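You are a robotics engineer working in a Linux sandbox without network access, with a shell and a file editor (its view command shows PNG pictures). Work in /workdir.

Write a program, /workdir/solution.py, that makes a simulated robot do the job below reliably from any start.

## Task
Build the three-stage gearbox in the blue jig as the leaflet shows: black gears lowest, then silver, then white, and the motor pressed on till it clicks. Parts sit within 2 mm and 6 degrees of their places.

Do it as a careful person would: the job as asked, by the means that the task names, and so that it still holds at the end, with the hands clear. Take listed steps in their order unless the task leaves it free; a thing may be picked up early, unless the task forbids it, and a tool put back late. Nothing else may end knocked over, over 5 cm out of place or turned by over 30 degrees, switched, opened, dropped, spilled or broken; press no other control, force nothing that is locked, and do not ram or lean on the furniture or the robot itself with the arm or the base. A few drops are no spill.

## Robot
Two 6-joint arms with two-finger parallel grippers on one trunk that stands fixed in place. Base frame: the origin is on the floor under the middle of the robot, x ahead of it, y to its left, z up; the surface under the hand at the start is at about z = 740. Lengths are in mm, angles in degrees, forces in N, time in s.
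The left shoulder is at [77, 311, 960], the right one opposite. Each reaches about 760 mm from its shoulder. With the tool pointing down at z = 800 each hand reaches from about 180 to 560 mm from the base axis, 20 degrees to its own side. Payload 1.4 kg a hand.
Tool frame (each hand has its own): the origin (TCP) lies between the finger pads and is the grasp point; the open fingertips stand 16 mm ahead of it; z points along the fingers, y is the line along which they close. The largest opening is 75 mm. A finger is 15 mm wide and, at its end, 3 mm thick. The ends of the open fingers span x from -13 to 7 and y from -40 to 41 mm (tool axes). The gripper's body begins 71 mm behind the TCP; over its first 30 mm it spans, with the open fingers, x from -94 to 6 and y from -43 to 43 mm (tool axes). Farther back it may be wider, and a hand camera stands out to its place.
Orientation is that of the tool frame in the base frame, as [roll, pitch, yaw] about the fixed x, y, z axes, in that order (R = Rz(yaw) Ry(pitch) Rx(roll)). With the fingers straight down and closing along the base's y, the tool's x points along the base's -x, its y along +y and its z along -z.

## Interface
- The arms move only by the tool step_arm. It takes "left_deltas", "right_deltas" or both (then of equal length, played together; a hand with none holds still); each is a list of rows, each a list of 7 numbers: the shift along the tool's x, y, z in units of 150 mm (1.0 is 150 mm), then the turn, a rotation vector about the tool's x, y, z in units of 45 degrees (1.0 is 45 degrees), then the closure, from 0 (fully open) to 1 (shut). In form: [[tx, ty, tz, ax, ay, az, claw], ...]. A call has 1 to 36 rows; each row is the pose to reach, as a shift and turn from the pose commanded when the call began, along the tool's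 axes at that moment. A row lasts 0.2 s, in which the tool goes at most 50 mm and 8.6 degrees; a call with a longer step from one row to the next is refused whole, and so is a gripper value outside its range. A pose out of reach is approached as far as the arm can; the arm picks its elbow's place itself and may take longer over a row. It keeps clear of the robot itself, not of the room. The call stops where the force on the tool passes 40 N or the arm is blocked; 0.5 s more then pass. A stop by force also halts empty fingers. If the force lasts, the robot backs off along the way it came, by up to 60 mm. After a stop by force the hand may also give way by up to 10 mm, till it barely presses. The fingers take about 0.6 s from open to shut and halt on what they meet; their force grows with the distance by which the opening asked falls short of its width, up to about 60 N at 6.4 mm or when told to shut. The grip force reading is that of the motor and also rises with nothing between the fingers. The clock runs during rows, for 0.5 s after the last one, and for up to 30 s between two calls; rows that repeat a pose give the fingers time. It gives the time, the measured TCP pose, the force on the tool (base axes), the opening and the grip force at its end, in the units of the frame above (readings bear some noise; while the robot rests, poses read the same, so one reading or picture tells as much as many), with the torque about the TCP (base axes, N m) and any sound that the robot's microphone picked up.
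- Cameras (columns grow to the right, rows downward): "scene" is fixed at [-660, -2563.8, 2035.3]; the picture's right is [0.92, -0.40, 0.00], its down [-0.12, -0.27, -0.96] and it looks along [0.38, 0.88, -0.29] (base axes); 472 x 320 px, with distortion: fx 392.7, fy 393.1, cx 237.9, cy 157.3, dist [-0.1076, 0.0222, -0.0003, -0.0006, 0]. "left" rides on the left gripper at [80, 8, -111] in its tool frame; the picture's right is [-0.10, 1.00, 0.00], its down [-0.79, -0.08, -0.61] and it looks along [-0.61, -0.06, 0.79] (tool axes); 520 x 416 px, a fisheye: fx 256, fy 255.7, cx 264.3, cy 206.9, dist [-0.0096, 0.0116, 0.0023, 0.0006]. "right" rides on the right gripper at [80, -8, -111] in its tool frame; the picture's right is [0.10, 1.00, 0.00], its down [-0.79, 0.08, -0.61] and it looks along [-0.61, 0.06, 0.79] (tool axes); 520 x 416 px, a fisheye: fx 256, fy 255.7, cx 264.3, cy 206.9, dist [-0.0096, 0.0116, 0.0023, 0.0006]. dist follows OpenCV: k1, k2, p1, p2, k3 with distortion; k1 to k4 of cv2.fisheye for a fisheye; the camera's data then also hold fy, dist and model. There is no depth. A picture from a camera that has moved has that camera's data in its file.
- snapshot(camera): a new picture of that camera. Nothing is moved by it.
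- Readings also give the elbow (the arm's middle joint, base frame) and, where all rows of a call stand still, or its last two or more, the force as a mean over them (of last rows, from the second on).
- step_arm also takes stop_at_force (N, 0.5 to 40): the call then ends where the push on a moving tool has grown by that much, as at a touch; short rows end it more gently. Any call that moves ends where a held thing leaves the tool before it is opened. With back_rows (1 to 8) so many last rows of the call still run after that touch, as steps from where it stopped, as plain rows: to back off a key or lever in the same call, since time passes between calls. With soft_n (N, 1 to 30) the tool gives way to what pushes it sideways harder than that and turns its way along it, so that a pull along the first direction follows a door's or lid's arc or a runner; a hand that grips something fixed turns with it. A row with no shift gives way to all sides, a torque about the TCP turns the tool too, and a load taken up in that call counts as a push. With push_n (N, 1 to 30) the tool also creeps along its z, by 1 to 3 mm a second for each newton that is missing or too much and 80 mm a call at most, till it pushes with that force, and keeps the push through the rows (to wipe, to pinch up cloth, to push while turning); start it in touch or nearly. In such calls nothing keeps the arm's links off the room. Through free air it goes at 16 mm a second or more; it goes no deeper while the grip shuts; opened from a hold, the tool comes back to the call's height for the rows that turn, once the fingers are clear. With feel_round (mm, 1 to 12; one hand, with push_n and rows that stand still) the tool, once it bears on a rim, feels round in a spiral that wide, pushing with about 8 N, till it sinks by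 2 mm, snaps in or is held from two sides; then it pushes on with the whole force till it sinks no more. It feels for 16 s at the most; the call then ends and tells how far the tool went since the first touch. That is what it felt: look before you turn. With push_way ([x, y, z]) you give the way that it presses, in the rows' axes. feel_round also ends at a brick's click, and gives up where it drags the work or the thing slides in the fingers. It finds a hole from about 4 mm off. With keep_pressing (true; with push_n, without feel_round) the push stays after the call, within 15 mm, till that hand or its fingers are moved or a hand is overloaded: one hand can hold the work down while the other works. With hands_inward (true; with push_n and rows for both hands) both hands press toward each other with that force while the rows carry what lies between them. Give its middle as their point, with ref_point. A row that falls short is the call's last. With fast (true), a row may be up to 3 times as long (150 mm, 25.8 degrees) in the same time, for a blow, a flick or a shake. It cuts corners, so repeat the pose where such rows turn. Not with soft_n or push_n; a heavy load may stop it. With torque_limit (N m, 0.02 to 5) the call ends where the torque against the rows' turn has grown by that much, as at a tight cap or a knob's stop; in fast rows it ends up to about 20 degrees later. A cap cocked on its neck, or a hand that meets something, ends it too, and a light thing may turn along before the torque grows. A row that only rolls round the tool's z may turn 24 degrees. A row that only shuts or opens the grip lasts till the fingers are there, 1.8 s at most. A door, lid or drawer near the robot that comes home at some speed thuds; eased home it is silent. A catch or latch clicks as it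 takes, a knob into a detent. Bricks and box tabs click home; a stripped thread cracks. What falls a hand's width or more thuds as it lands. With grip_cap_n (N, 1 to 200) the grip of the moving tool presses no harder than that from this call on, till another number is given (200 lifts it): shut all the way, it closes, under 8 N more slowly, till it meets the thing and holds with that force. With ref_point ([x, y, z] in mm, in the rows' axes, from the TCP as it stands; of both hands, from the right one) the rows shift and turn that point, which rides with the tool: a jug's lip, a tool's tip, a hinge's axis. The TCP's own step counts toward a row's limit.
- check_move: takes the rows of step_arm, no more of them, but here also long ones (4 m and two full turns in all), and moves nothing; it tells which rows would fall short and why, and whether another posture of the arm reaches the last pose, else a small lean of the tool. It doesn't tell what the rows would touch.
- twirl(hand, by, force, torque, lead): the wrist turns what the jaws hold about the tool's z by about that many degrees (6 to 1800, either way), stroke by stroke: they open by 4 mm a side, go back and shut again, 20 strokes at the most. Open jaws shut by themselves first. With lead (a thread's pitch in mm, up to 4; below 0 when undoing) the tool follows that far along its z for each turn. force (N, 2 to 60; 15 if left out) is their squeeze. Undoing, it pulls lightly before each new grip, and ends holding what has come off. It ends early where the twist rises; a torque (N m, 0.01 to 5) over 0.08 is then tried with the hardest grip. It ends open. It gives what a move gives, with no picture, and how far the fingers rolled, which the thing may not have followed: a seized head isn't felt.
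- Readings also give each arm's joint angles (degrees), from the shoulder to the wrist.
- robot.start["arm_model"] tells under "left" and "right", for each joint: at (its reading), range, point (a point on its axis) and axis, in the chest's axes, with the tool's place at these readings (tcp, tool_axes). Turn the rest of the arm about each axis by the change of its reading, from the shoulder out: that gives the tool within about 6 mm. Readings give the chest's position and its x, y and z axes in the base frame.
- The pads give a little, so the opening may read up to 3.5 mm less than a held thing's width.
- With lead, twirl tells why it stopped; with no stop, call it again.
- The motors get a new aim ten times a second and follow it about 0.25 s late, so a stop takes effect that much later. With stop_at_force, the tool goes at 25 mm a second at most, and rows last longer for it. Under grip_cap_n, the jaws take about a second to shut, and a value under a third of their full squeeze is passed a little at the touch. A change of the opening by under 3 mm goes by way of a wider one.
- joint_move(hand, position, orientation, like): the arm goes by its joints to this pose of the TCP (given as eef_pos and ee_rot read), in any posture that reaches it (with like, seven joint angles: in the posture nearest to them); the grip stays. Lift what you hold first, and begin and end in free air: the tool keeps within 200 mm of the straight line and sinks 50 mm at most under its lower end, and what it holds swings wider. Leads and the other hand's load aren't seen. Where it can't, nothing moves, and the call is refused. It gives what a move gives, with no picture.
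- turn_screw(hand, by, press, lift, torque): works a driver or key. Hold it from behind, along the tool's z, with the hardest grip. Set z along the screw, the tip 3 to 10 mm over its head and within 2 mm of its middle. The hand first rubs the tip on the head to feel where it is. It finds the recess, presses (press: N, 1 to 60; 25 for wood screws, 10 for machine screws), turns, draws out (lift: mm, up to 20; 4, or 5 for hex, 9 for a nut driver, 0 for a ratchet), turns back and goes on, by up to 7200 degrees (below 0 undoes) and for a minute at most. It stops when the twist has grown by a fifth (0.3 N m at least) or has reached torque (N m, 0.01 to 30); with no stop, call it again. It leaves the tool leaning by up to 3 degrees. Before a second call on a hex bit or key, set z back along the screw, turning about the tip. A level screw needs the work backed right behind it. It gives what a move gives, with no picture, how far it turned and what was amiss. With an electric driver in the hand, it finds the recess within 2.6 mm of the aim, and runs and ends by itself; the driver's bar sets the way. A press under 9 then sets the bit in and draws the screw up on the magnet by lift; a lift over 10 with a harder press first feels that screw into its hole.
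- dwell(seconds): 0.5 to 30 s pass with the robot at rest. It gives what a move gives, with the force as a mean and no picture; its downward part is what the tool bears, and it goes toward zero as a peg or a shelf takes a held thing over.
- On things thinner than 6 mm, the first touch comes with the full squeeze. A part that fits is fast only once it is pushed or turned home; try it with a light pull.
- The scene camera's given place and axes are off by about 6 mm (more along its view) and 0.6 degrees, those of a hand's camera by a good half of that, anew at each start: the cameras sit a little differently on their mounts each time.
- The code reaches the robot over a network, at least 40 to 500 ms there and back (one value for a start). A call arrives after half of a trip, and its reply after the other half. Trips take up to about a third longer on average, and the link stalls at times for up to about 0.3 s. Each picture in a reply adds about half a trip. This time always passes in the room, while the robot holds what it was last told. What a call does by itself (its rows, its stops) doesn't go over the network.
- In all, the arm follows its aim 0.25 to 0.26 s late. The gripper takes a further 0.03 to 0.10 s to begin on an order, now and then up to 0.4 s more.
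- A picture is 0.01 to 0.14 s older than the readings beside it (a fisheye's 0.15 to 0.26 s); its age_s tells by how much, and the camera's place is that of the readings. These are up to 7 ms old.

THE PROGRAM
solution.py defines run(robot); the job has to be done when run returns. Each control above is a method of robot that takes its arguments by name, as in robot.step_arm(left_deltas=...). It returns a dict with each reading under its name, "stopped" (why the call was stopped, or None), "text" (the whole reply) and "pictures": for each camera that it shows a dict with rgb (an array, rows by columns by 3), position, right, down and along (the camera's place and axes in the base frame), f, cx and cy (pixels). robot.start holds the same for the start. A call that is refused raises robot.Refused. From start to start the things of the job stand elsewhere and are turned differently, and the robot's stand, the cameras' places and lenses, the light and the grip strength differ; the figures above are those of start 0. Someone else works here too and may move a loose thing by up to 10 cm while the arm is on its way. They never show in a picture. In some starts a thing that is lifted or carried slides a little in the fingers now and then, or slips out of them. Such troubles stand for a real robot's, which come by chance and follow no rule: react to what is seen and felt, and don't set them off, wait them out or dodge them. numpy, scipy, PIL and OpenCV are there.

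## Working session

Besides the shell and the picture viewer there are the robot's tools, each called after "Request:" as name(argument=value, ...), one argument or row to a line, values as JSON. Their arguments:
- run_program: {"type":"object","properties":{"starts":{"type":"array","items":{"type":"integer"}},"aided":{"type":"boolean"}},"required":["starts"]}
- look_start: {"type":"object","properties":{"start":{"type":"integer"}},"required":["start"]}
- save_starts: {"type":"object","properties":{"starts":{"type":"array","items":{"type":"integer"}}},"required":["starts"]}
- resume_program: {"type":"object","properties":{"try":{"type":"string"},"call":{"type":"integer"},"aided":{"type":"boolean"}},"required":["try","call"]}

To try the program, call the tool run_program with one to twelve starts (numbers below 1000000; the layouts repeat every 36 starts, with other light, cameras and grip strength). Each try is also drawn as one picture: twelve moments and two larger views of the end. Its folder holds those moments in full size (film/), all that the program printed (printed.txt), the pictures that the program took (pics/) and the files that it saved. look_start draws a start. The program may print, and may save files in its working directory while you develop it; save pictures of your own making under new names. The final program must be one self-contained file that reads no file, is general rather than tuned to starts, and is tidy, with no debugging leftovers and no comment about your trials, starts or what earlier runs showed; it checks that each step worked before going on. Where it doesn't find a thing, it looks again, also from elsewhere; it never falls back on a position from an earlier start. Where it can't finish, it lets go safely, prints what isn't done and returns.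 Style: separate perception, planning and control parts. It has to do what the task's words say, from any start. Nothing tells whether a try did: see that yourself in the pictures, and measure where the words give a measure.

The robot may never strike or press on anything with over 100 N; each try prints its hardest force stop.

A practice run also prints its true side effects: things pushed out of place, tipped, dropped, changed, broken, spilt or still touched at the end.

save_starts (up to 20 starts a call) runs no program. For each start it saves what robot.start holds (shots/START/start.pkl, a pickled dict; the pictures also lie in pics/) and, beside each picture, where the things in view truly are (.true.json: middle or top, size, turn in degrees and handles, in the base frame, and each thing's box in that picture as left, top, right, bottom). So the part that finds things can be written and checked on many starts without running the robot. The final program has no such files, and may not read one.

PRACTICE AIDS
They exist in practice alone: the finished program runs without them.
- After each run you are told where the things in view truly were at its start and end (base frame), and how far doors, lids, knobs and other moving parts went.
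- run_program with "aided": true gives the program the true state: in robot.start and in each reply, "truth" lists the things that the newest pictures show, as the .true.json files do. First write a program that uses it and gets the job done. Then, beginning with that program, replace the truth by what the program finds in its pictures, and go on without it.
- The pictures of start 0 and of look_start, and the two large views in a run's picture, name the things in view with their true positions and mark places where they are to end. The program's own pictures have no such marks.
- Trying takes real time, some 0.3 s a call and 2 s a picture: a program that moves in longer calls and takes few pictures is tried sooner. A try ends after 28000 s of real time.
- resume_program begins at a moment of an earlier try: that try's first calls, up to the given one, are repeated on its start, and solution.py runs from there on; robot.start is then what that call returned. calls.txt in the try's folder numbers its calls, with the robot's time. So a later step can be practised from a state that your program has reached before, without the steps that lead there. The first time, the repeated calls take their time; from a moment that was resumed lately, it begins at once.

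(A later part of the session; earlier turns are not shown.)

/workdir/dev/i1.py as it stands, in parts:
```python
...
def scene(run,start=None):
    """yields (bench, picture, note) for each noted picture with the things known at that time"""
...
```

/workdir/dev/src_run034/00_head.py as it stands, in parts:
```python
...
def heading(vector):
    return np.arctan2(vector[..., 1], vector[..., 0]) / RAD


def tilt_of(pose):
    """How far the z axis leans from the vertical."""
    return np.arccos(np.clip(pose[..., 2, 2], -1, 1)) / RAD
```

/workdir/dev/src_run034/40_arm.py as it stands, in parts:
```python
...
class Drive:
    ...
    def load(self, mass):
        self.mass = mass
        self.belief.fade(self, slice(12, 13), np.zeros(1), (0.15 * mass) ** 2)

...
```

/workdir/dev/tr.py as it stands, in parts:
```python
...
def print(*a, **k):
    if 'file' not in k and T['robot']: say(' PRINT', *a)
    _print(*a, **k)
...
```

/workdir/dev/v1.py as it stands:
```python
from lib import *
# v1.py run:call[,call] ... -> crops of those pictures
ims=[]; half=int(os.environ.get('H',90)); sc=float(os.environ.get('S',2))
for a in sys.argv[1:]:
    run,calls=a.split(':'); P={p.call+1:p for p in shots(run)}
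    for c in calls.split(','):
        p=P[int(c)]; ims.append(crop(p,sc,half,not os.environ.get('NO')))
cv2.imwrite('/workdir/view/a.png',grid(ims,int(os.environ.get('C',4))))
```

```bash
cd /workdir; grep -nE "== STEP|PRINT|STOP|RECOVER|SURVEY|GONE" runs/035_start27/trace.txt | cut -c1-200 | head -70; echo; grep -nE "== STEP|PRINT|STOP|RECOVER|SURVEY|GONE" runs/035_start35/trace.txt | cut -c1-200 | head -70
```

```text
4: 109 == STEP 1 cover clock 184 cpu 17 []
7: 121   GONE cover [369.49 393.07 765.5 ] 
32: 158 == STEP 2 bearing clock 184 cpu 28 []
34: 165   GONE bearing [ 218.43 -326.62  743.7 ] 
62: 197 == STEP 3 spindle clock 393 cpu 31 []
99: 233 == STEP 4 black planet 1 clock 402 cpu 33 []
130: 265 == STEP 5 black planet 2 clock 531 cpu 35 []
167: 300 == STEP 6 black planet 3 clock 593 cpu 38 []
180: 314  PRINT The black planet 3 is tried again: the fingers do not get down to the floor.
181: 314  RECOVER {'regrip': True} False
195: 335  PRINT The black planet 3 is tried again: the fingers do not get down to the floor.
196: 335  RECOVER {'regrip': True} False
212: 359  PRINT The black planet 3 is tried again: the fingers do not get down to the floor.
213: 359  RECOVER {'regrip': True} False
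240: 402  PRINT The black planet 3 is tried again: the fingers do not get down to the floor.
241: 402  RECOVER {'regrip': True} False
257: 426  PRINT The black planet 3 is tried again: the fingers do not get down to the floor.
258: 426  RECOVER {'regrip': True} False
307: 480 == STEP 7 black ring clock 1003 cpu 64 []
337: 505 == STEP 8 carrier for the silver stage clock 1011 cpu 67 []
366: 530 == STEP 9 silver planet 1 clock 1011 cpu 70 []
401: 564 == STEP 10 silver planet 2 clock 1011 cpu 73 []
448: 607 == STEP 11 silver planet 3 clock 1254 cpu 76 []
463: 629  SURVEY
503: 701 == STEP 12 silver ring clock 1439 cpu 94 []
534: 735 == STEP 13 carrier for the white stage clock 1502 cpu 96 []
573: 769  PRINT The carrier for the white stage has not gone home.
604: 801 == STEP 14 white planet 1 clock 1593 cpu 103 []
638: 834 == STEP 15 white planet 2 clock 1705 cpu 106 []
681: 871 == STEP 16 white planet 3 clock 1774 cpu 109 []
723: 908 == STEP 17 white ring clock 1842 cpu 111 []
726: 921   GONE white ring [389.44 287.13 756.4 ] 
727: 921  SURVEY
729: 966   GONE white ring [319.41 393.11 756.4 ] 
731: 972   GONE white ring [374.44 399.97 756.4 ] 
734: 984   GONE white ring [387.55 308.16 756.4 ] 
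735: 984  SURVEY
738:1030  PRINT [commands[-1] - lead], direction)
756:1030  PRINT calls 1030 pics 222 real 2477 cpu 136

2:  74 == STEP 1 cover clock 132 cpu 12 []
28: 111 == STEP 2 bearing clock 144 cpu 15 ['white ring']
72: 158 == STEP 3 spindle clock 287 cpu 18 ['white ring']
97: 181 == STEP 4 black planet 1 clock 327 cpu 20 ['white ring']
142: 230  PRINT The black planet 1 has not gone home.
184: 272 == STEP 5 black planet 2 clock 484 cpu 26 ['black ring', 'white ring']
263: 387  PRINT The black planet 2 is tried again: it does not go in.
264: 387  RECOVER {'regrip': True} True
348: 510  PRINT The black planet 2 is tried again: it does not go in.
349: 510  RECOVER {'regrip': True} True
433: 632  PRINT The black planet 2 is tried again: it does not go in.
434: 632  RECOVER {'regrip': True} True
518: 752  PRINT The black planet 2 is tried again: it does not go in.
519: 752  RECOVER {'regrip': True} True
604: 853  PRINT The black planet 2 has not gone home.
608: 862   GONE planet [ 566.84 -431.43  744.71] 
687: 957  PRINT The black planet 2 is tried again: it does not go in.
688: 957  RECOVER {'regrip': True} True
772:1041  PRINT The black planet 2 is tried again: it does not go in.
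773:1041  RECOVER {'regrip': True} True
857:1125  PRINT The black planet 2 is tried again: it does not go in.
858:1125  RECOVER {'regrip': True} True
951:1231  PRINT The black planet 2 is tried again: it does not go in.
952:1231  RECOVER {'regrip': True} True
984:1266  PRINT [commands[-1] - lead], direction)
1002:1266  PRINT calls 1266 pics 166 real 3133 cpu 72
```

```bash
cd /workdir; sed -n 97,265p runs/035_start35/trace.txt | cut -c1-170 | grep -v "settle"
```

```text
 181 == STEP 4 black planet 1 clock 327 cpu 20 ['white ring']
 181   plan planet -1.46 [ 262.3 -304.7  740. ] yaw 0.0 tilt 0.0 right pitch 0 cost 15.4  
 184      see inspect planet 0.46/0  [ 246.5 -314.2  740. ] yaw 0.0 tilt 0.0 
 184   plan planet -1.47 [ 246.5 -314.2  740. ] yaw 0.0 tilt 0.0 right pitch 24 cost 6.4  
 188      see pick planet 0.29/2 BAD [ 246.8 -314.3  740. ] yaw 0.0 tilt 0.0 
 194     dip 14.8 -> 10.4 [ 251.44 -323.78  757.15] lack 0.19
 195     dip 7.0 -> 0.2 [ 251.95 -324.2   756.92] lack 0.19
 195     floor 1.5
 197     dip 7.5 -> 9.2  lack 0.09
 198     grip 8.5 -> 12.2 [ 249.96 -322.46  756.54]
 198     take planet tips 0.7
 202      see insert jig 0.81/2 
 202      see insert cover 0.67/7 
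 202      see insert spindle 0.62/3  [ 375.5 -101.   753.2] yaw -2.5 tilt 0.1 
 202      held planet 0.31/1 0.29  [0. 0. 0. 0. 0. 0.] [ 390.3 -102.6  818.5] yaw -0.0 tilt 1.3 
 202    hover 9.5 [0. 0.] 0 q [ 15.  41.  76.  72. -20.  72.]
 207      see hover jig 0.74/6 
 207      see hover cover 0.66/4 
 207      see hover spindle 0.56/3  [ 375.6 -101.   753.3] yaw -2.2 tilt 0.1 
 207      held planet 0.27/2 0.44  [0. 0. 0. 0. 0. 0.] [ 393.6 -102.7  817.1] yaw 2.9 tilt 2.8 
 214     dip 9.1 -> 7.6 [ 0.33  0.17 -6.    0.57  1.25 -4.43] lack 0.09
 215     dip 3.5 -> 0.1 [ 0.55 -0.08 -5.89  0.57  1.18 -4.46] lack 0.09
 217     dip 3.6 -> 0.5 [ 0.3  -0.46 -5.54  0.76  0.79 -3.65] lack 0.09
 218     grip 21.0 -> 21.5 [ 395.32 -108.33  826.3 ]
 221      see has_gone_home jig 0.83/7 
 221      see has_gone_home cover 0.56/4 
 221      see has_gone_home spindle 0.39/2 BAD [ 375.4 -101.   753.3] yaw -2.2 tilt 0.1 
 221      see has_gone_home planet 0.38/5 BAD
 221    SEAT planet 0.31/6.6 [5.97 2.66 0.45 0.17 0.63 3.27] [ 391.3 -101.7  804.3] yaw -2.2 tilt 0.1 
 224      see has_gone_home jig 0.80/4 
 224      see has_gone_home cover 0.58/6 
 224      see has_gone_home spindle 0.44/4 BAD [ 375.5 -101.   753.3] yaw -2.2 tilt 0.1 
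 224      see has_gone_home planet 0.37/2 BAD
 224    SEAT planet 0.40/5.5 [ 4.43 -2.51  4.68  0.55  2.55 -2.56] [ 391.4 -101.7  804.3] yaw -2.2 tilt 0.1 
 227      see has_gone_home jig 0.79/0 
 227      see has_gone_home cover 0.64/3 
 227      see has_gone_home spindle 0.50/4  [ 375.6 -100.8  753.3] yaw -8.7 tilt 0.1 
 227      see has_gone_home planet 0.29/4 BAD
 227    SEAT planet 0.52/4.3 [-1.84  3.01 -3.24 -0.19  0.35  0.2 ] [ 391.4 -103.3  804.3] yaw -8.7 tilt 0.1 
 230  PRINT The black planet 1 has not gone home.
 230   plan planet -1.26 [ 302.7 -360.6  740. ] yaw 0.0 tilt 0.0 right pitch 8 cost 0.5  
 233      see inspect planet 0.88/1  [ 303.5 -361.6  740. ] yaw 0.0 tilt 0.0 
 233   plan planet -1.33 [ 303.5 -361.6  740. ] yaw 0.0 tilt 0.0 right pitch 8 cost 0.5  
 236      see inspect planet 0.75/0  [ 302.2 -361.1  740. ] yaw 0.0 tilt 0.0 
 236   plan planet -1.02 [ 302.2 -361.1  740. ] yaw 0.0 tilt 0.0 right pitch 8 cost 0.5  
 239      see pick planet 0.71/2  [ 302.1 -360.7  740. ] yaw 0.0 tilt 0.0 
 242     dip 10.0 -> 9.1 [ 301.27 -360.64  754.63] lack 0.09
 243     dip 7.0 -> 0.0 [ 301.4  -360.46  754.59] lack 0.09
 243     floor -2.0
 244     grip 8.5 -> 13.5 [ 301.71 -360.51  755.57]
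 244     take planet tips -0.5
 248      see insert jig 0.85/7 
 248      see insert cover 0.52/1 
 248      see insert spindle 0.42/3 BAD [ 375.6 -100.8  753.3] yaw -8.7 tilt 0.1 
 248      held planet 0.33/2 0.50  [0. 0. 0. 0. 0. 0.] [ 387.2 -100.8  823. ] yaw -8.6 tilt 0.6 
 248    hover 9.5 [0. 0.] 0 q [31. 35. 77. 63.  1. -1.]
 251      see hover jig 0.82/9 
 251      see hover cover 0.48/2 
 251      see hover spindle 0.43/4 BAD [ 375.6 -100.7  753.3] yaw -8.7 tilt 0.2 
 251      held planet 0.57/1 0.59  [-0.5 -0.3 -0.   0.  -0.  -0. ] [ 392.8 -103.3  818.9] yaw -8.8 tilt 0.9 
 255     dip 10.1 -> 4.2 [ -0.54   0.27 -10.32   0.19   0.33   0.04] lack 0.09
 257     press 5 [ -0.96   0.75 -10.33   0.25   0.39   0.13] False
 258    hover 9.5 [0. 0.] 0 q [31. 35. 78. 62.  2. -2.]
 262      see hover jig 0.84/10 
 262      see hover cover 0.47/1 
 262      see hover spindle 0.42/2 BAD [ 375.7 -100.7  753.4] yaw -8.7 tilt 0.2 
 262      held planet 0.57/1 0.61  [-0.1 -0.   0.   0.1 -0.2  0. ] [ 393.  -103.5  818.4] yaw -9.1 tilt 1.1 
 265     dip 9.5 -> 9.8 [ 1.31  0.76 -4.11  0.26 -0.36  2.62] lack 0.09
 269     grip 21.0 -> 21.4 [ 389.52 -102.02  825.06]
 272      see has_gone_home jig 0.75/3 
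 272      see has_gone_home cover 0.57/4 
 272      see has_gone_home spindle 0.44/5 BAD [ 375.6 -100.6  753.4] yaw -8.7 tilt 0.2 
 272      see has_gone_home planet 0.58/3 
 272    SEAT planet 0.71/0.3 [-0.04 -0.05 -0.29 -3.11 -0.98 -0.09] [ 391.1 -101.2  804.4] yaw -2.9 tilt 0.2 
 272 == STEP 5 black planet 2 clock 484 cpu 26 ['black ring', 'white ring']
 272   plan planet -1.11 [ 509.1 -190.4  740. ] yaw 0.0 tilt 0.0 right pitch 8 cost 0.7  
 276      see inspect planet 0.94/3  [ 508.4 -191.8  740. ] yaw -0.0 tilt 0.0 
 276   plan planet -1.11 [ 508.4 -191.8  740. ] yaw -0.0 tilt 0.0 right pitch 8 cost 0.8  
 279      see inspect planet 0.76/0  [ 508.4 -191.5  740. ] yaw 0.0 tilt 0.0 
 279   plan planet -1.09 [ 508.4 -191.5  740. ] yaw 0.0 tilt 0.0 right pitch 8 cost 0.8  
 282      see pick planet 0.69/2  [ 508.4 -191.9  740. ] yaw 0.0 tilt 0.0 
 283     dip 16.1 -> 12.2 [ 509.2  -192.21  757.64] lack 0.09
 284     dip 7.0 -> 0.0 [ 509.01 -192.03  757.61] lack 0.09
 284     floor 1.0
 285     grip 8.5 -> 13.5 [ 508.86 -192.    756.94]
 285     take planet tips 0.3
 289      see insert jig 0.76/3 
 289      see insert cover 0.60/3 
 289      see insert planet 0.69/2 
 289      see insert spindle 0.45/1  [ 375.3 -100.5  753.4] yaw -1.3 tilt 0.2 
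 289      held planet 0.25/15 0.52  [0. 0. 0. 0. 0. 0.] [366.1 -85.9 824.6] yaw 117.2 tilt 0.2 
 289    hover 9.5 [0. 0.] 0 q [35. 32. 81. 61.  1. -4.]
 295      see hover jig 0.77/5 
 295      see hover cover 0.70/2 
 295      see hover planet 0.60/1 
 295      see hover spindle 0.48/4  [ 375.3 -100.3  753.4] yaw -2.3 tilt 0.2 
 295      held planet 0.29/8 0.38  [0. 0. 0. 0. 0. 0.] [369.3 -85.8 822.4] yaw 120.2 tilt 0.6 
 302     dip 13.0 -> 0.4 [ -3.48  -1.38 -17.16   1.21  -1.29   0.67] lack 0.09
 304     press 5 [ -3.38  -2.66 -17.58   1.11  -1.12   0.49] False
 305    hover 9.5 [0. 0.] 0 q [35. 34. 77. 64.  1. -4.]
 311      see hover jig 0.80/3 
 311      see hover cover 0.65/3 
 311      see hover planet 0.61/2 
 311      see hover spindle 0.34/4 BAD [ 375.1 -100.5  753.4] yaw -4.1 tilt 0.2 
 311      held planet 0.32/0 0.48  [0. 0. 0. 0. 0. 0.] [369.  -85.3 821.8] yaw 115.9 tilt 0.7 
 318     dip 12.9 -> 0.3 [ -3.04  -1.42 -17.1    1.57  -3.3   -4.77] lack 0.09
 320     press 5 [ -3.27  -1.68 -17.39   1.57  -3.21  -4.78] False
 321    hover 9.5 [-0.2  1.6] 0 q [35. 37. 73. 68.  0. -7.]
 327      see hover jig 0.76/3 
 327      see hover cover 0.61/3 
 327      see hover planet 0.65/1 
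 327      see hover spindle 0.44/2 BAD [ 374.9 -100.5  753.4] yaw -5.0 tilt 0.2 
 327      held planet 0.27/0 0.51  [0. 0. 0. 0. 0. 0.] [368.2 -85.4 821.8] yaw 115.2 tilt 0.5 
 334     dip 12.6 -> 0.0 [ -1.96  -1.39 -17.09   0.37  -1.67  -3.63] lack 0.09
 336     press 5 [ -2.26  -1.37 -17.45   0.37  -1.57  -3.62] False
 337    hover 9.5 [ 0.2 -1.6] 0 q [35. 34. 77. 64.  0. -6.]
 343      see hover jig 0.83/2 
 343      see hover cover 0.64/1 
 343      see hover planet 0.57/2 
 343      see hover spindle 0.48/6  [374.9 -99.9 753.4] yaw -9.5 tilt 0.2 
 343      held planet 0.37/1 0.50  [0. 0. 0. 0. 0. 0.] [368.9 -85.  821.8] yaw 119.7 tilt 1.1 
 351     dip 13.0 -> 0.5 [ -3.64  -3.04 -17.03   1.39  -3.74  -4.43] lack 0.09
 353     press 5 [ -3.99  -3.1  -17.52   1.37  -3.7   -4.38] False
 354    hover 9.5 [1.6 0.2] 0 q [35. 37. 72. 68.  0. -2.]
 360      see hover jig 0.76/4 
 360      see hover cover 0.69/2 
 360      see hover planet 0.62/1 
 360      see hover spindle 0.49/5  [374.9 -99.6 753.4] yaw -12.9 tilt 0.2 
 360      held planet 0.48/17 0.55  [ 2.8  1.6  2.8 -0.7  1.3  0. ] [375.2 -79.5 824.3] yaw 110.7 tilt 0.6 
 368     dip 14.9 -> 0.4 [ -3.92  -6.16 -19.     0.82  -2.87  -3.41] lack 0.09
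 370     press 5 [ -4.59  -5.87 -19.35   0.75  -2.78  -3.32] False
 371    hover 9.5 [-1.6 -0.2] 0 q [35. 35. 77. 64.  1.  3.]
 377      see hover jig 0.77/5 
 377      see hover cover 0.63/1 
 377      see hover planet 0.60/2 
 377      see hover spindle 0.48/1  [374.8 -99.6 753.4] yaw -14.5 tilt 0.2 
 377      held planet 0.43/2 0.61 SLID [-0.3  0.1  1.8 -2.   3.2  0.8] [372.8 -80.5 826. ] yaw 109.3 tilt 4.0 
 385     dip 17.0 -> 0.5 [ -3.04  -3.47 -20.95  -1.01   0.2    1.68] lack 0.09
 387     press 5 [ -3.16  -3.59 -21.66  -1.08   0.26   1.68] False
 387  PRINT The black planet 2 is tried again: it does not go in.
 387  RECOVER {'regrip': True} True
 388     grip 8.5 -> 13.4 [ -3.16  -3.59 -21.66  -1.08   0.26   1.68]
```

```bash
cd /workdir; cat src/24_bench.py src/22_edges.py
```

```text
class Table:
    """The outline of the mat, as far as it has been seen."""

    def __init__(self):
        self.corners = np.zeros((0, 2))

    def widen(self, points):
        points = np.float32(np.vstack([self.corners, points]))
        if len(points):
            self.corners = cv2.approxPolyDP(cv2.convexHull(points), 2, True)[:, 0]

    def margin(self, points):
        """How far points lie within the outline."""
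        sides = np.roll(self.corners, -1, 0) - self.corners
        margins = [(points[..., :2] - corner) @ (side[::-1] * (-1, 1) / length(side)) for corner, side in zip(self.corners, sides)]
        return np.min(margins + [np.full(points.shape[:-1], np.inf)], 0)


class Bench:
    """The things that are known, kept up to date together with the arms' calibrations. A mirage
    is a part that was seen from afar but is not there."""
    UPRIGHT, TILTED, ASKEW = np.array([[6, 6, .3, .3, .3, 12], [6, 6, 1, 3, 3, 15], [6, 6, 3, 10, 10, 15]])
    LOOSE, SLID = np.array([[2, 2, 3.5, 3, 3, 3], [1, 1, 3, 6, 6, 1]])
    SLACK = np.diag([.2 ** 2] * 3 + [.05 ** 2] * 3)

    def __init__(self):
        self.belief = Belief()
        self.things, self.mirages = [], []
        self.table, self.fallen = Table(), set()

    def add(self, thing, spread):
        self.things.append(thing)
        self.belief.reset(thing, np.diag(np.square(spread)))
        return thing

    def forget(self, thing):
        self.things.remove(thing)
        self.belief.drop(thing)

    def loosen(self, thing, spread):
        """Allows for a thing's having moved by about that twist."""
        self.belief.derive(thing, self.belief.rows((thing, np.eye(6))), np.diag(np.square(spread)))

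    def lacks(self, kind):
        return sum(thing.kind is kind for thing in self.things) < kind.count

    def tilts(self, kind):
        """The tilts to reckon with: the rare ones only for a kind of which a part may have fallen."""
        return kind.tilts + kind.fallen_tilts * (kind in self.fallen)

    def loose_parts(self):
        return [thing for thing in self.things if thing.kind in PARTS and not thing.fitted and not thing.holder]

    def hiders(self, picture, thing):
        """The things that may stand between a camera and a thing, or close behind a gear."""
        way, reach = thing.middle() - picture.eye, 1.4 if thing.kind is PLANET else 1

        def aside(other):
            to = other.middle() - picture.eye
            return length(to - way * np.clip(to @ way / (way @ way), 0, reach)) - other.kind.shape.extent

        return [other for other in self.things if other is not thing and aside(other) < thing.kind.shape.extent]

    def hidden_share(self, eye, part):
        """How much of a part other things hide from a point."""
        rays = apply(part.pose, part.kind.shape.rims) - eye
        hits = [other.kind.shape.cast(apply(inverse(other.pose), eye), rays @ other.pose[:3, :3], 0.5)[0]
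                for other in self.things if other is not part]
        return np.mean(np.min(hits, 0) < 1)

    def fits_in(self, thing):
        """Whether a thing would lie on the table, and not inside another one."""
        points = apply(thing.pose, np.vstack([thing.kind.shape.rims, thing.kind.shape.middle]))
        near = [other for other in self.things if other.kind in PARTS + [JIG] and
                length(other.middle() - thing.middle()) < other.kind.shape.extent + thing.kind.shape.extent]
        return self.table.margin(thing.middle()) > 6 and all(
            other.kind.shape.distance(apply(inverse(other.pose), points)).min() > -4 for other in near)

    def doubts(self, thing):
        return any(other.kind is thing.kind and length(other.middle() - thing.middle()) < 20 for other in self.mirages)

    def floor(self, point):
        """The height of the flat surface under a point."""
        heights = [TABLE]
        for thing in self.things:
            if thing.kind in (JIG, KIT_PLATE, TRAY):
                base = next(piece for piece in thing.kind.shape.pieces if isinstance(piece, Box))
                if base.distance(apply(inverse(thing.pose), point) * (1, 1, 0)) <= 0:
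                    heights.append(TABLE + base.top)
        return max(heights)

    def floors(self, part):
        """The heights of the flat surfaces under a part."""
        reach = 0.6 * min(part.kind.shape.radius, 25)
        return {self.floor(part.middle() + way) for way in [0, *reach * turn('z', range(0, 360, 60))[:, :3, 0]]}

    def footing(self, part, spread):
        """The spread of a resting part's pose, widened where there is a step in the floor under it."""
        return np.maximum(spread, np.ptp([*self.floors(part)]) * np.array([0, 0, .6, .3, .3, 0]))

    def seen_from(self, picture, thing):
        """The rows that give a thing's twist relative to a camera."""
        origin = thing.pose[:3, 3]
        return self.belief.rows(*thing.terms(origin), (picture.sensor, -picture.sensor.camera_jacobian(picture, origin)))

    def prior(self, picture, thing):
        return self.belief.spread(self.seen_from(picture, thing)) + self.SLACK

    def fit(self, picture, thing, spread=np.zeros(6)):
        """Fits a thing to a picture, allowing it a further spread, and learns nothing from it."""
        picture.place()
        return fit_edges(picture, thing, self.prior(picture, thing) + np.diag(np.square(spread)), self.hiders(picture, thing))

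    def learn(self, picture, thing, fit):
        self.belief.update(self.seen_from(picture, thing), fit.measured, fit.noise)
        picture.place()

    def observe(self, picture, thing, lenient=False):
        """Fits a thing to a picture and, if the fit is good enough, learns from it."""
        fit = self.fit(picture, thing)
        if fit.good or lenient and fit.fair:
            self.learn(picture, thing, fit)
        return fit

    def misplacement(self, picture, part):
        """Fits a part to a picture loosely. Returns the fit, and how far it has the part's ears,
        or else its middle, from where they should be, across the line of sight."""
        fit = self.fit(picture, part, self.LOOSE)
        marks = [(side * EAR * (part.kind.period == 180), 0, part.kind.shape.height - DOWEL_LENGTH) for side in (-1, 1)]
        rays = apply(part.pose, marks) - picture.eye
        return fit, (length(np.cross(apply(fit.pose, marks) - picture.eye, rays)) / length(rays)).max()

    def follow_grip(self, picture, part):
        """Learns from a picture how a held part lies. It is taken to have slid only if its edges clearly say so."""
        self.allow_slide(part, 0.4)
        held, slid = self.fit(picture, part), self.fit(picture, part, self.SLID)
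        clear = slid.support > max(held.support * held.good - 0.05, Fit.LEAST_SUPPORT + 0.8 / np.sqrt(slid.count + 1))
        if clear and length(slid.measured[:3]) < 0.9 * part.kind.shape.radius and slid.surprise_under(self.prior(picture, part)) > 14:
            self.allow_slide(part, 3)
            self.learn(picture, part, slid)
        elif held.good:
            self.learn(picture, part, held)

    def see_fingers(self, pictures):
        """Learns the camera's mount from the open fingers, which stand out in the median of many pictures."""
        picture, sensor = copy.copy(pictures[-1]), pictures[-1].sensor
        picture.contrast, picture.opening = np.median([other.contrast for other in pictures], 0), 10 * Gripper.WIDEST
        picture.place()
        origin = picture.tool[:3, 3]
        jacobian = sensor.tool_jacobian(picture.q, picture.play, origin) - sensor.camera_jacobian(picture, origin)
        rows = self.belief.rows((sensor, jacobian))
        fit = fit_edges(picture, Thing(Kind('fingers', Fingertips(), 0), picture.tool), self.belief.spread(rows) + self.SLACK)
        if fit.good:
            self.belief.update(rows, fit.measured, fit.noise)

    def take(self, thing, sensor):
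        """The fingers have closed on a thing: they centre it and square its axis to their pads."""
        tool, origin = sensor.present_tool(), thing.pose[:3, 3]
        rows = self.belief.rows(*thing.terms(origin), (sensor, -sensor.tool_jacobian(sensor.q, sensor.play, origin)))
        rows = turned(tool).T @ rows
        rows[[1, 3, 5]] = 0
        place = inverse(tool) @ thing.pose
        axis = place[:3, 2]
        place = nudged(place, np.r_[0, -place[1, 3], 0, np.cross(axis, axis * (1, 0, 1)) / RAD])
        thing.place, thing.holder, thing.fitted = place, sensor, False
        level = np.cross((0, 1, 0), tool[2, :3])
        noise = np.diag([.15, .15, .15, .5, 1, .5]) ** 2
        noise[:3, :3] += np.outer(level, level)
        noise[3:, 3:] += 4 ** 2 * np.outer(axis, axis)
        self.belief.derive(thing, rows, noise)

    def allow_slide(self, part, distance):
        """Allows for a held part's having slid up or down by about a distance, and swung about the pads."""
        up = part.holder.present_tool()[2, :3]
        noise = np.diag([.3, .05, .3, .15, 3, .15]) ** 2
        noise[:3, :3] += np.outer(up, up)
        self.belief.derive(part, self.belief.rows((part, np.eye(6))), noise * distance ** 2)

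    def touch_floor(self, part, sensor):
        """The fingertips rest on the floor on which a part stands."""
        corner = Gripper.lowest(sensor.present_tool())
        rows = self.belief.rows(*part.terms(part.pose[:3, 3]), (sensor, -sensor.tool_jacobian(sensor.q, sensor.play, corner)))
        self.belief.update(rows[2:3], np.clip([corner[2] - part.pose[2, 3]], -5, 5), np.eye(1) * 0.3 ** 2)

    def touch(self, part, base, height):
        """A held part has come to rest near a height, which rises and falls with that of its base."""
        origin = part.pose[:3, 3]
        rows = self.belief.rows(*part.terms(origin)) - self.belief.rows(*base.terms(origin))
        if abs(height - origin[2]) < 7:
            self.belief.update(rows[2:3], np.clip([height - origin[2]], -3, 3), np.eye(1) * 0.6 ** 2)

    def put(self, thing, base, offset, spread):
        """A thing lies at an offset from another one, give or take the spread."""
        thing.place, thing.holder, thing.fitted = base.pose @ offset, None, True
        self.belief.derive(thing, self.belief.rows(*base.terms(thing.place[:3, 3])), np.diag(np.square(spread)))


EDGE_BIAS = 0.15


def visible_edges(picture, thing, others):
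    """Points on a thing's edges that the picture shows: their pixels, their normals there, and
    how far each moves along its normal with a twist of the thing. No edge shows against a thing of the same kind."""
    shape = thing.kind.shape
    step = max(1.8 * picture.pixel_size(thing.pose[:3, 3]), shape.radius / 40)
    points, tangents = shape.outline(apply(inverse(thing.pose), picture.eye), step)
    points, tangents = apply(thing.pose, points), tangents @ thing.pose[:3, :3].T
    seen = picture.shows(points)
    if others:
        alike = np.array([False] + [other.kind is thing.kind for other in others])
        hits = np.array([picture.cast(other, points - picture.eye, -1 if same else 0.3)[0] for other, same in zip([thing, *others], alike)])
        seen &= (hits.min(0) > 1) & ~alike[hits.argmin(0)]
    points, tangents = points[seen], tangents[seen]
    pixels = picture.project(points)
    slopes = picture.project(points[:, None] + 0.1 * np.eye(3)) - pixels[:, None]
    along = np.einsum('ni,nij->nj', tangents, slopes)
    normals = along[:, ::-1] * (1, -1) / (length(along)[:, None] + 1e-9)
    motion = np.einsum('nij,nj->ni', slopes, normals) * 10
    return pixels, normals, np.c_[motion, np.cross(points - thing.pose[:3, 3], motion) * RAD]


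def nearest_edges(picture, pixels, normals, spread):
    """The offset along each normal of the best edge within about spread pixels, and its strength."""
    offsets = np.arange(-2.5 * spread - 2, 2.5 * spread + 2.01, 0.5)
    line = pixels[:, None] + offsets[:, None] * normals[:, None]
    beside = normals[:, None, ::-1] * (1, -1)
    profile = sum(cv2.remap(picture.contrast, (line + k * beside).astype(np.float32), None, cv2.INTER_CUBIC,
                            borderMode=cv2.BORDER_REPLICATE) for k in (-1, 0, 1))
    slope = length(profile[:, 4:] - profile[:, :-4]) / 6
    before, middle, after = slope[:, :-2], slope[:, 1:-1], slope[:, 2:]
    score = middle * ((middle >= before) & (middle > after)) * np.exp(-0.5 * (offsets[3:-3] / spread) ** 2)
    best = np.arange(len(pixels)), score.argmax(1)
    fraction = (before[best] - after[best]) / (2 * (before[best] - 2 * middle[best] + after[best]) - 1e-9)
    return offsets[3:-3][best[1]] + 0.5 * np.clip(fraction, -1, 1), middle[best] * (score[best] > 0)


def coarse_twist(picture, thing, others, prior):
    """The likely twist that shifts the thing's outline onto the picture's strongest edges."""
    middle = apply(thing.pose, thing.kind.shape.middle)
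    slopes = (picture.project(middle + np.eye(3)) - picture.project(middle)).T @ carried(middle - thing.pose[:3, 3])[:3]
    spread = slopes @ prior @ slopes.T + np.eye(2)
    reach = int(min(3 * np.sqrt(spread.diagonal().max()), 40))
    pixels, normals, _ = visible_edges(picture, thing, others)
    if reach < 5 or len(pixels) < 8:
        return np.zeros(6)
    every = len(pixels) // 150 + 1
    pixels, normals = pixels[::every], normals[::every].astype(np.float32)
    shifts = np.mgrid[-reach:reach + 1, -reach:reach + 1].reshape(2, -1).T
    where = (pixels + shifts[:, None]).astype(np.float32)
    smooth = cv2.GaussianBlur(picture.contrast, (0, 0), 0.8)
    slope = sum(cv2.remap(cv2.Sobel(smooth, -1, 1 - k, k), where, None, cv2.INTER_NEAREST) * normals[:, k, None] for k in (0, 1))
    score = np.sqrt(np.minimum(length(slope), 100)).mean(1) * (1 - 0.012 * (shifts @ inverse(spread) * shifts).sum(1))
    return prior @ slopes.T @ inverse(spread) @ shifts[score.argmax()]


@dataclass
class Fit:
    """What a picture tells of a thing's twist, relative to the camera, from its expected pose.
    Its support is the share of the count points on its outline that lie on edges."""
    LEAST_SUPPORT, MOST_SURPRISE = 0.45, 40
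    pose: np.ndarray
    measured: np.ndarray = None
    noise: np.ndarray = None
    support: float = 0.0
    count: int = 0
    surprise: float = np.inf

    @property
    def good(self):
        return self.support > self.LEAST_SUPPORT and self.surprise < self.MOST_SURPRISE

    @property
    def fair(self):
        """Good, or faint but just where expected, as a dark thing is in a shadow."""
        return self.good or self.support > 0.28 and self.surprise < 6

    def surprise_under(self, prior):
        return self.measured @ np.linalg.solve(prior + self.noise, self.measured)


def fit_edges(picture, thing, prior, others=()):
    """Fits a thing's outline to a picture; prior is the covariance of its twist."""
    twist = coarse_twist(picture, thing, others, prior)
    prior_weight = inverse(prior)
    for spread in (3, 2, 1.5, 1.2, 1, 1):
        pixels, normals, jacobian = visible_edges(picture, Thing(thing.kind, nudged(thing.pose, twist)), others)
        if len(pixels) < 12:
            return Fit(thing.pose)
        spread = min(spread, 1 + 2 * np.sqrt((jacobian @ prior * jacobian).sum(1).mean()))
        offsets, strength = nearest_edges(picture, pixels, normals, spread)
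        wanted = offsets + jacobian @ twist
        for _ in range(3):
            miss = wanted - jacobian @ twist
            weight = np.minimum(strength / 6, 1) / (1 + (miss / (0.45 * spread)) ** 2) / 0.6 ** 2
            information, pull = jacobian.T * weight @ jacobian, jacobian.T * weight @ wanted
            twist = np.linalg.solve(information + prior_weight, pull)
    pose, radius = nudged(thing.pose, twist), thing.kind.shape.radius
    ray = apply(pose, thing.kind.shape.middle) - picture.eye
    bias = np.diag([.12 ** 2] * 3 + [max(8 / radius, 400 / radius ** 2) ** 2] * 3)
    bias[:3, :3] += np.outer(ray, ray) * (EDGE_BIAS / radius) ** 2
    noise = inverse(information + 1e-5 * np.eye(6))
    measured = noise @ (pull + 1e-5 * twist)
    fit = Fit(pose, measured, noise + bias, np.mean((abs(miss) < 0.8) * np.minimum(strength / 3, 1)), len(pixels))
    fit.surprise = fit.surprise_under(prior)
    return fit


def ear_yaw(picture, thing, others):
    """The turn about its axis that lays a housing part's ears on the picture's edges."""
    def support(yaw):
        pixels, normals, jacobian = visible_edges(picture, Thing(thing.kind, thing.pose @ turn('z', yaw)), others)
        ear = abs(jacobian[:, 3:] @ thing.pose[:3, 2]) > 1e-3
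        if not ear.any():
            return 0
        offsets, strength = nearest_edges(picture, pixels[ear], normals[ear], 1.2)
        return np.sum(np.exp(-(offsets / 1.5) ** 2) * np.sqrt(np.minimum(strength / 8, 1)) - 0.4)

    return max(range(-90, 90, 3), key=support)


def pin_yaw(picture, disc):
    """The turn about its axis that lays a disc's three pins on the picture's small spots."""
    level = np.log(picture.rgb.mean(2) + 15)
    size = int(3.2 / picture.pixel_size(disc.middle())) * 2 + 3
    spots = cv2.morphologyEx(level, cv2.MORPH_TOPHAT, cv2.getStructuringElement(cv2.MORPH_ELLIPSE, (size, size)))
    spots += cv2.morphologyEx(level, cv2.MORPH_BLACKHAT, cv2.getStructuringElement(cv2.MORPH_ELLIPSE, (size, size)))
    heights = disc.kind.shape.height - np.array([0, 1, 2, 4, 6])
    yaws = np.arange(-60, 300, 3)
    points = np.einsum('aij,hj->ahi', (disc.pose @ turn('z', yaws))[:, :3], np.array([(PIN_CIRCLE, 0, z, 1) for z in heights]))
    strength = cv2.remap(cv2.GaussianBlur(spots, (0, 0), 0.7), np.float32(picture.project(points)), None, cv2.INTER_LINEAR)
    return yaws[np.sqrt(strength).mean(1).reshape(3, -1).sum(0).argmax()]
```

```bash
cd /workdir/dev; H=80 S=2.2 C=4 python3 v1.py 035_start35:184,188,202,207,221,224,227,248,272,289,295,343
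```

```text
(no output)
```

View /workdir/view/a.png

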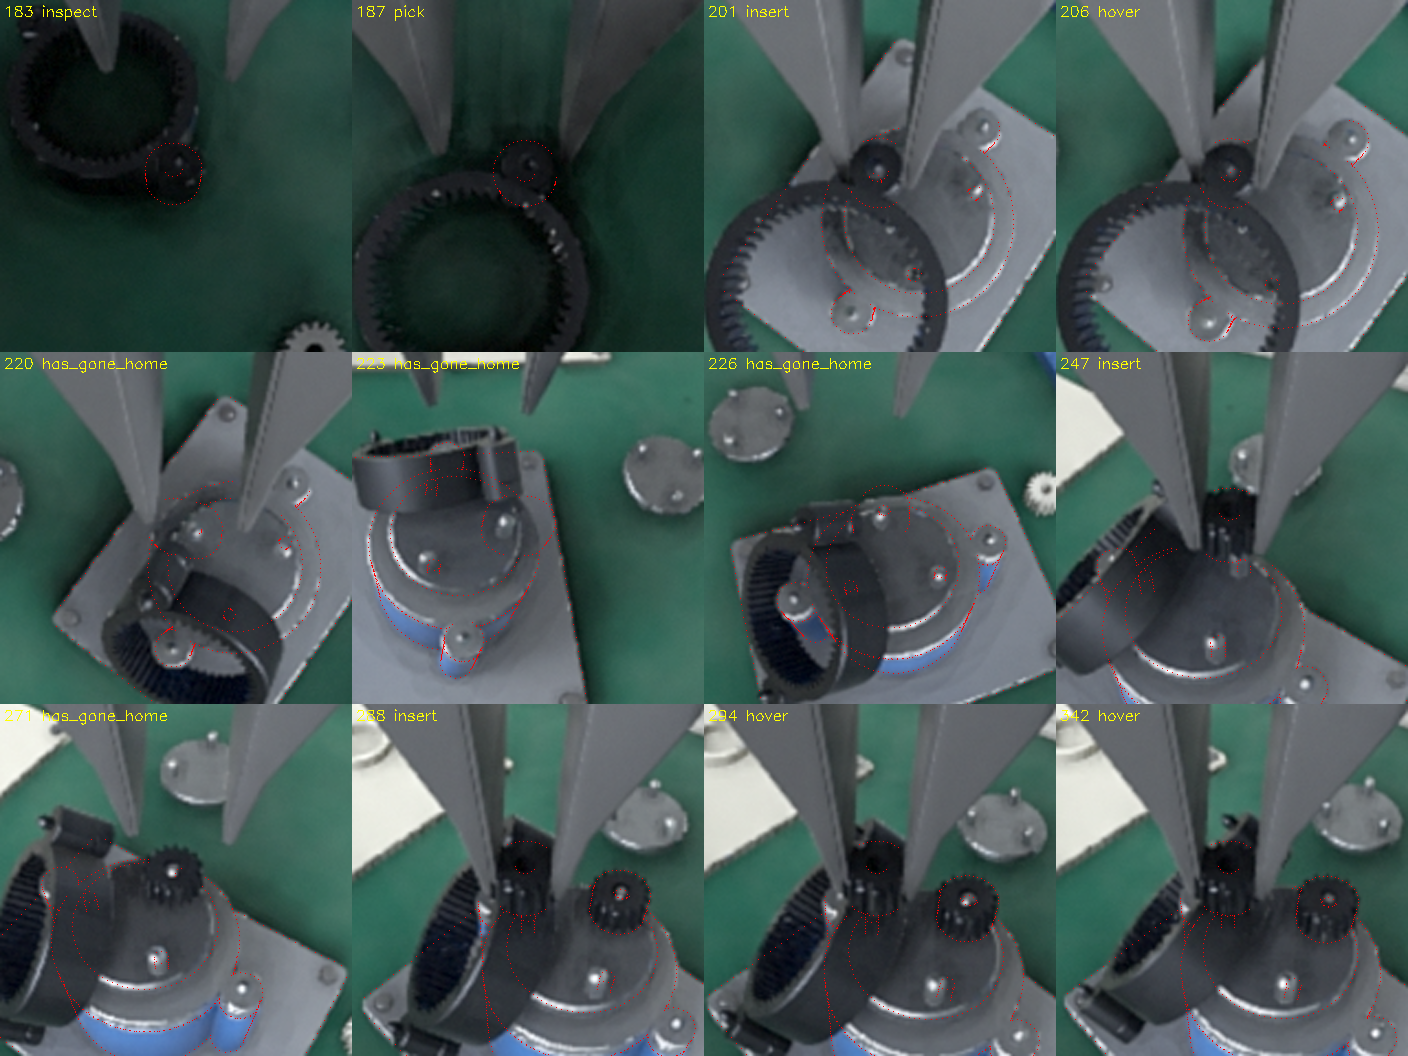

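```bash
cd /workdir/dev; cat > k1.py <<'E'
"""k1.py RUN call : known things at the first noted picture at/after a call, next to the start's truth"""
from i1 import *
import json,re
run=sys.argv[1]; call=int(sys.argv[2]); s=re.search(r'start(\d+)',run).group(1)
for n,make in scene(run):
    if n['call']+1>=call:
        for k,T,held,fitted in n['known']: print('  %-12s'%k,np.round(T[:3,3]),'yaw %.0f tilt %.0f'%(heading(T[:3,0]),tilt_of(T)),'held' if held else '','fitted' if fitted else '')
        break
try:
    seen={}
    for cam in('scene','left','right'):
        for t in json.load(open(f'/workdir/shots/{s}/pics/000_{cam}.true.json'))['things']: seen[(t['name'],tuple(t['centre']))]=t
    for t in seen.values(): print('T %-20s'%t['name'],t['centre'],t['yaw'],t['tilt'])
except Exception as e: print(e)
E
python3 k1.py 035_start35 184; echo; python3 k1.py 035_start27 300;  echo; python3 k1.py 035_start25 126 | grep -E "tray|plate|leaflet|jig|motor|cover"
```

```text
  jig          [ 376. -101.  740.] yaw 90 tilt 0  
  kit plate    [378. 156. 740.] yaw 90 tilt 0  
  tray         [ 434. -316.  740.] yaw 91 tilt 0  
  leaflet      [690. -59. 740.] yaw 14 tilt 0  
  motor        [355. 264. 746.] yaw 45 tilt 0  
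  carrier      [483. -57. 740.] yaw 0 tilt 0  
  carrier      [221. -48. 740.] yaw 0 tilt 0  
  silver ring  [ 352. -570.  740.] yaw 150 tilt 0  
  black ring   [ 254. -276.  740.] yaw 150 tilt 0  
  planet       [ 623. -318.  740.] yaw 0 tilt 0  
  planet       [ 509. -190.  740.] yaw 0 tilt 0  
  planet       [ 404. -180.  740.] yaw 0 tilt 0  
  planet       [ 419. -319.  744.] yaw 0 tilt 0  
  planet       [ 303. -361.  740.] yaw 0 tilt 0  
  planet       [ 277. -471.  740.] yaw 0 tilt 0  
  planet       [ 569. -430.  740.] yaw 0 tilt 0  
  planet       [ 335. -449.  740.] yaw 0 tilt 0  
  planet       [ 262. -305.  740.] yaw 0 tilt 0  
  cover        [ 376. -101.  762.] yaw 90 tilt 0  fitted
  bearing      [ 375. -101.  791.] yaw 90 tilt 0  fitted
  spindle      [ 376. -101.  753.] yaw -0 tilt 0  fitted
T gear cover           [503.0, 304.0, 759.0] 64.0 0
T ball bearing         [244.0, -424.0, 744.0] -86.0 0
T output spindle       [468.0, -140.0, 770.0] 164.0 0
T black planet gear    [303.0, -361.0, 745.0] -124.0 0
T black planet gear    [567.0, -433.0, 745.0] 125.0 0
T black planet gear    [508.0, -192.0, 745.0] 29.0 0
T black ring gear      [252.0, -283.0, 752.0] -100.0 0
T planet carrier       [481.0, -59.0, 752.0] 49.0 0
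T silver planet gear   [223.0, -377.0, 745.0] 30.0 0
T silver planet gear   [619.0, -321.0, 745.0] 17.0 0
T silver planet gear   [277.0, -471.0, 745.0] 120.0 0
T silver ring gear     [352.0, -572.0, 750.0] 154.0 0
T planet carrier       [220.0, -46.0, 752.0] 66.0 0
T white planet gear    [337.0, -448.0, 745.0] 153.0 0
T white planet gear    [418.0, -321.0, 749.0] 53.0 0
T white planet gear    [403.0, -180.0, 745.0] 141.0 0

  jig          [376.  49. 740.] yaw 90 tilt 0  
  kit plate    [375. 307. 739.] yaw 90 tilt 0  
  tray         [ 413. -139.  740.] yaw 92 tilt 0  
  leaflet      [676.  47. 740.] yaw 4 tilt 0  
  carrier      [338. 287. 746.] yaw 0 tilt 0  
  carrier      [422. 214. 746.] yaw 0 tilt 0  
  motor        [485. 341. 771.] yaw 90 tilt 100  
  black ring   [216. -60. 740.] yaw 60 tilt 0  
  silver ring  [ 471. -388.  740.] yaw 120 tilt 0  
  white ring   [410. 299. 746.] yaw 150 tilt 0  
  planet       [505. -10. 740.] yaw 0 tilt 0  
  planet       [ 436. -116.  744.] yaw 0 tilt 0  
  planet       [ 268. -312.  740.] yaw 0 tilt 0  
  planet       [ 272. -209.  740.] yaw 0 tilt 0  
  planet       [ 302. -363.  740.] yaw 0 tilt 0  
  planet       [192.  40. 740.] yaw 0 tilt 0  
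  cover        [376.  50. 762.] yaw 90 tilt 0  fitted
  bearing      [376.  49. 791.] yaw 90 tilt 0  fitted
  spindle      [376.  49. 753.] yaw 3 tilt 0  fitted
  planet       [392.  50. 804.] yaw 3 tilt 0  fitted
  planet       [470. -49. 744.] yaw -0 tilt 0  
  planet       [367.  63. 804.] yaw 123 tilt 0  fitted
T gear cover           [217.0, 325.0, 759.0] 64.0 0
T ball bearing         [229.0, -360.0, 744.0] -173.0 0
T output spindle       [487.0, 89.0, 770.0] 179.0 0
T black planet gear    [522.0, -156.0, 745.0] 148.0 0
T black planet gear    [470.0, -48.0, 749.0] -89.0 0
T black planet gear    [290.0, 71.0, 745.0] -66.0 0
T black ring gear      [215.0, -59.0, 752.0] 57.0 0
T planet carrier       [338.0, 288.0, 758.0] 6.0 0
T silver planet gear   [434.0, -119.0, 749.0] -92.0 0
T silver planet gear   [189.0, -388.0, 745.0] -179.0 0
T silver planet gear   [192.0, 41.0, 745.0] -113.0 0
T silver ring gear     [470.0, -387.0, 750.0] 119.0 0
T planet carrier       [422.0, 215.0, 758.0] -86.0 0
T white planet gear    [300.0, -361.0, 745.0] 106.0 0
T white planet gear    [266.0, -311.0, 745.0] -41.0 0
T white planet gear    [501.0, -9.0, 745.0] -19.0 0

  jig          [526. -51. 740.] yaw 90 tilt 0  
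  kit plate    [529. 206. 739.] yaw 90 tilt 0  
  tray         [ 588. -263.  740.] yaw 90 tilt 0  
  leaflet      [831.  18. 740.] yaw -4 tilt 0  
  motor        [364. 324. 740.] yaw 75 tilt 0  
  cover        [526. -51. 762.] yaw 90 tilt 0  fitted
T gear cover           [384.0, -30.0, 759.0] -49.0 0
```

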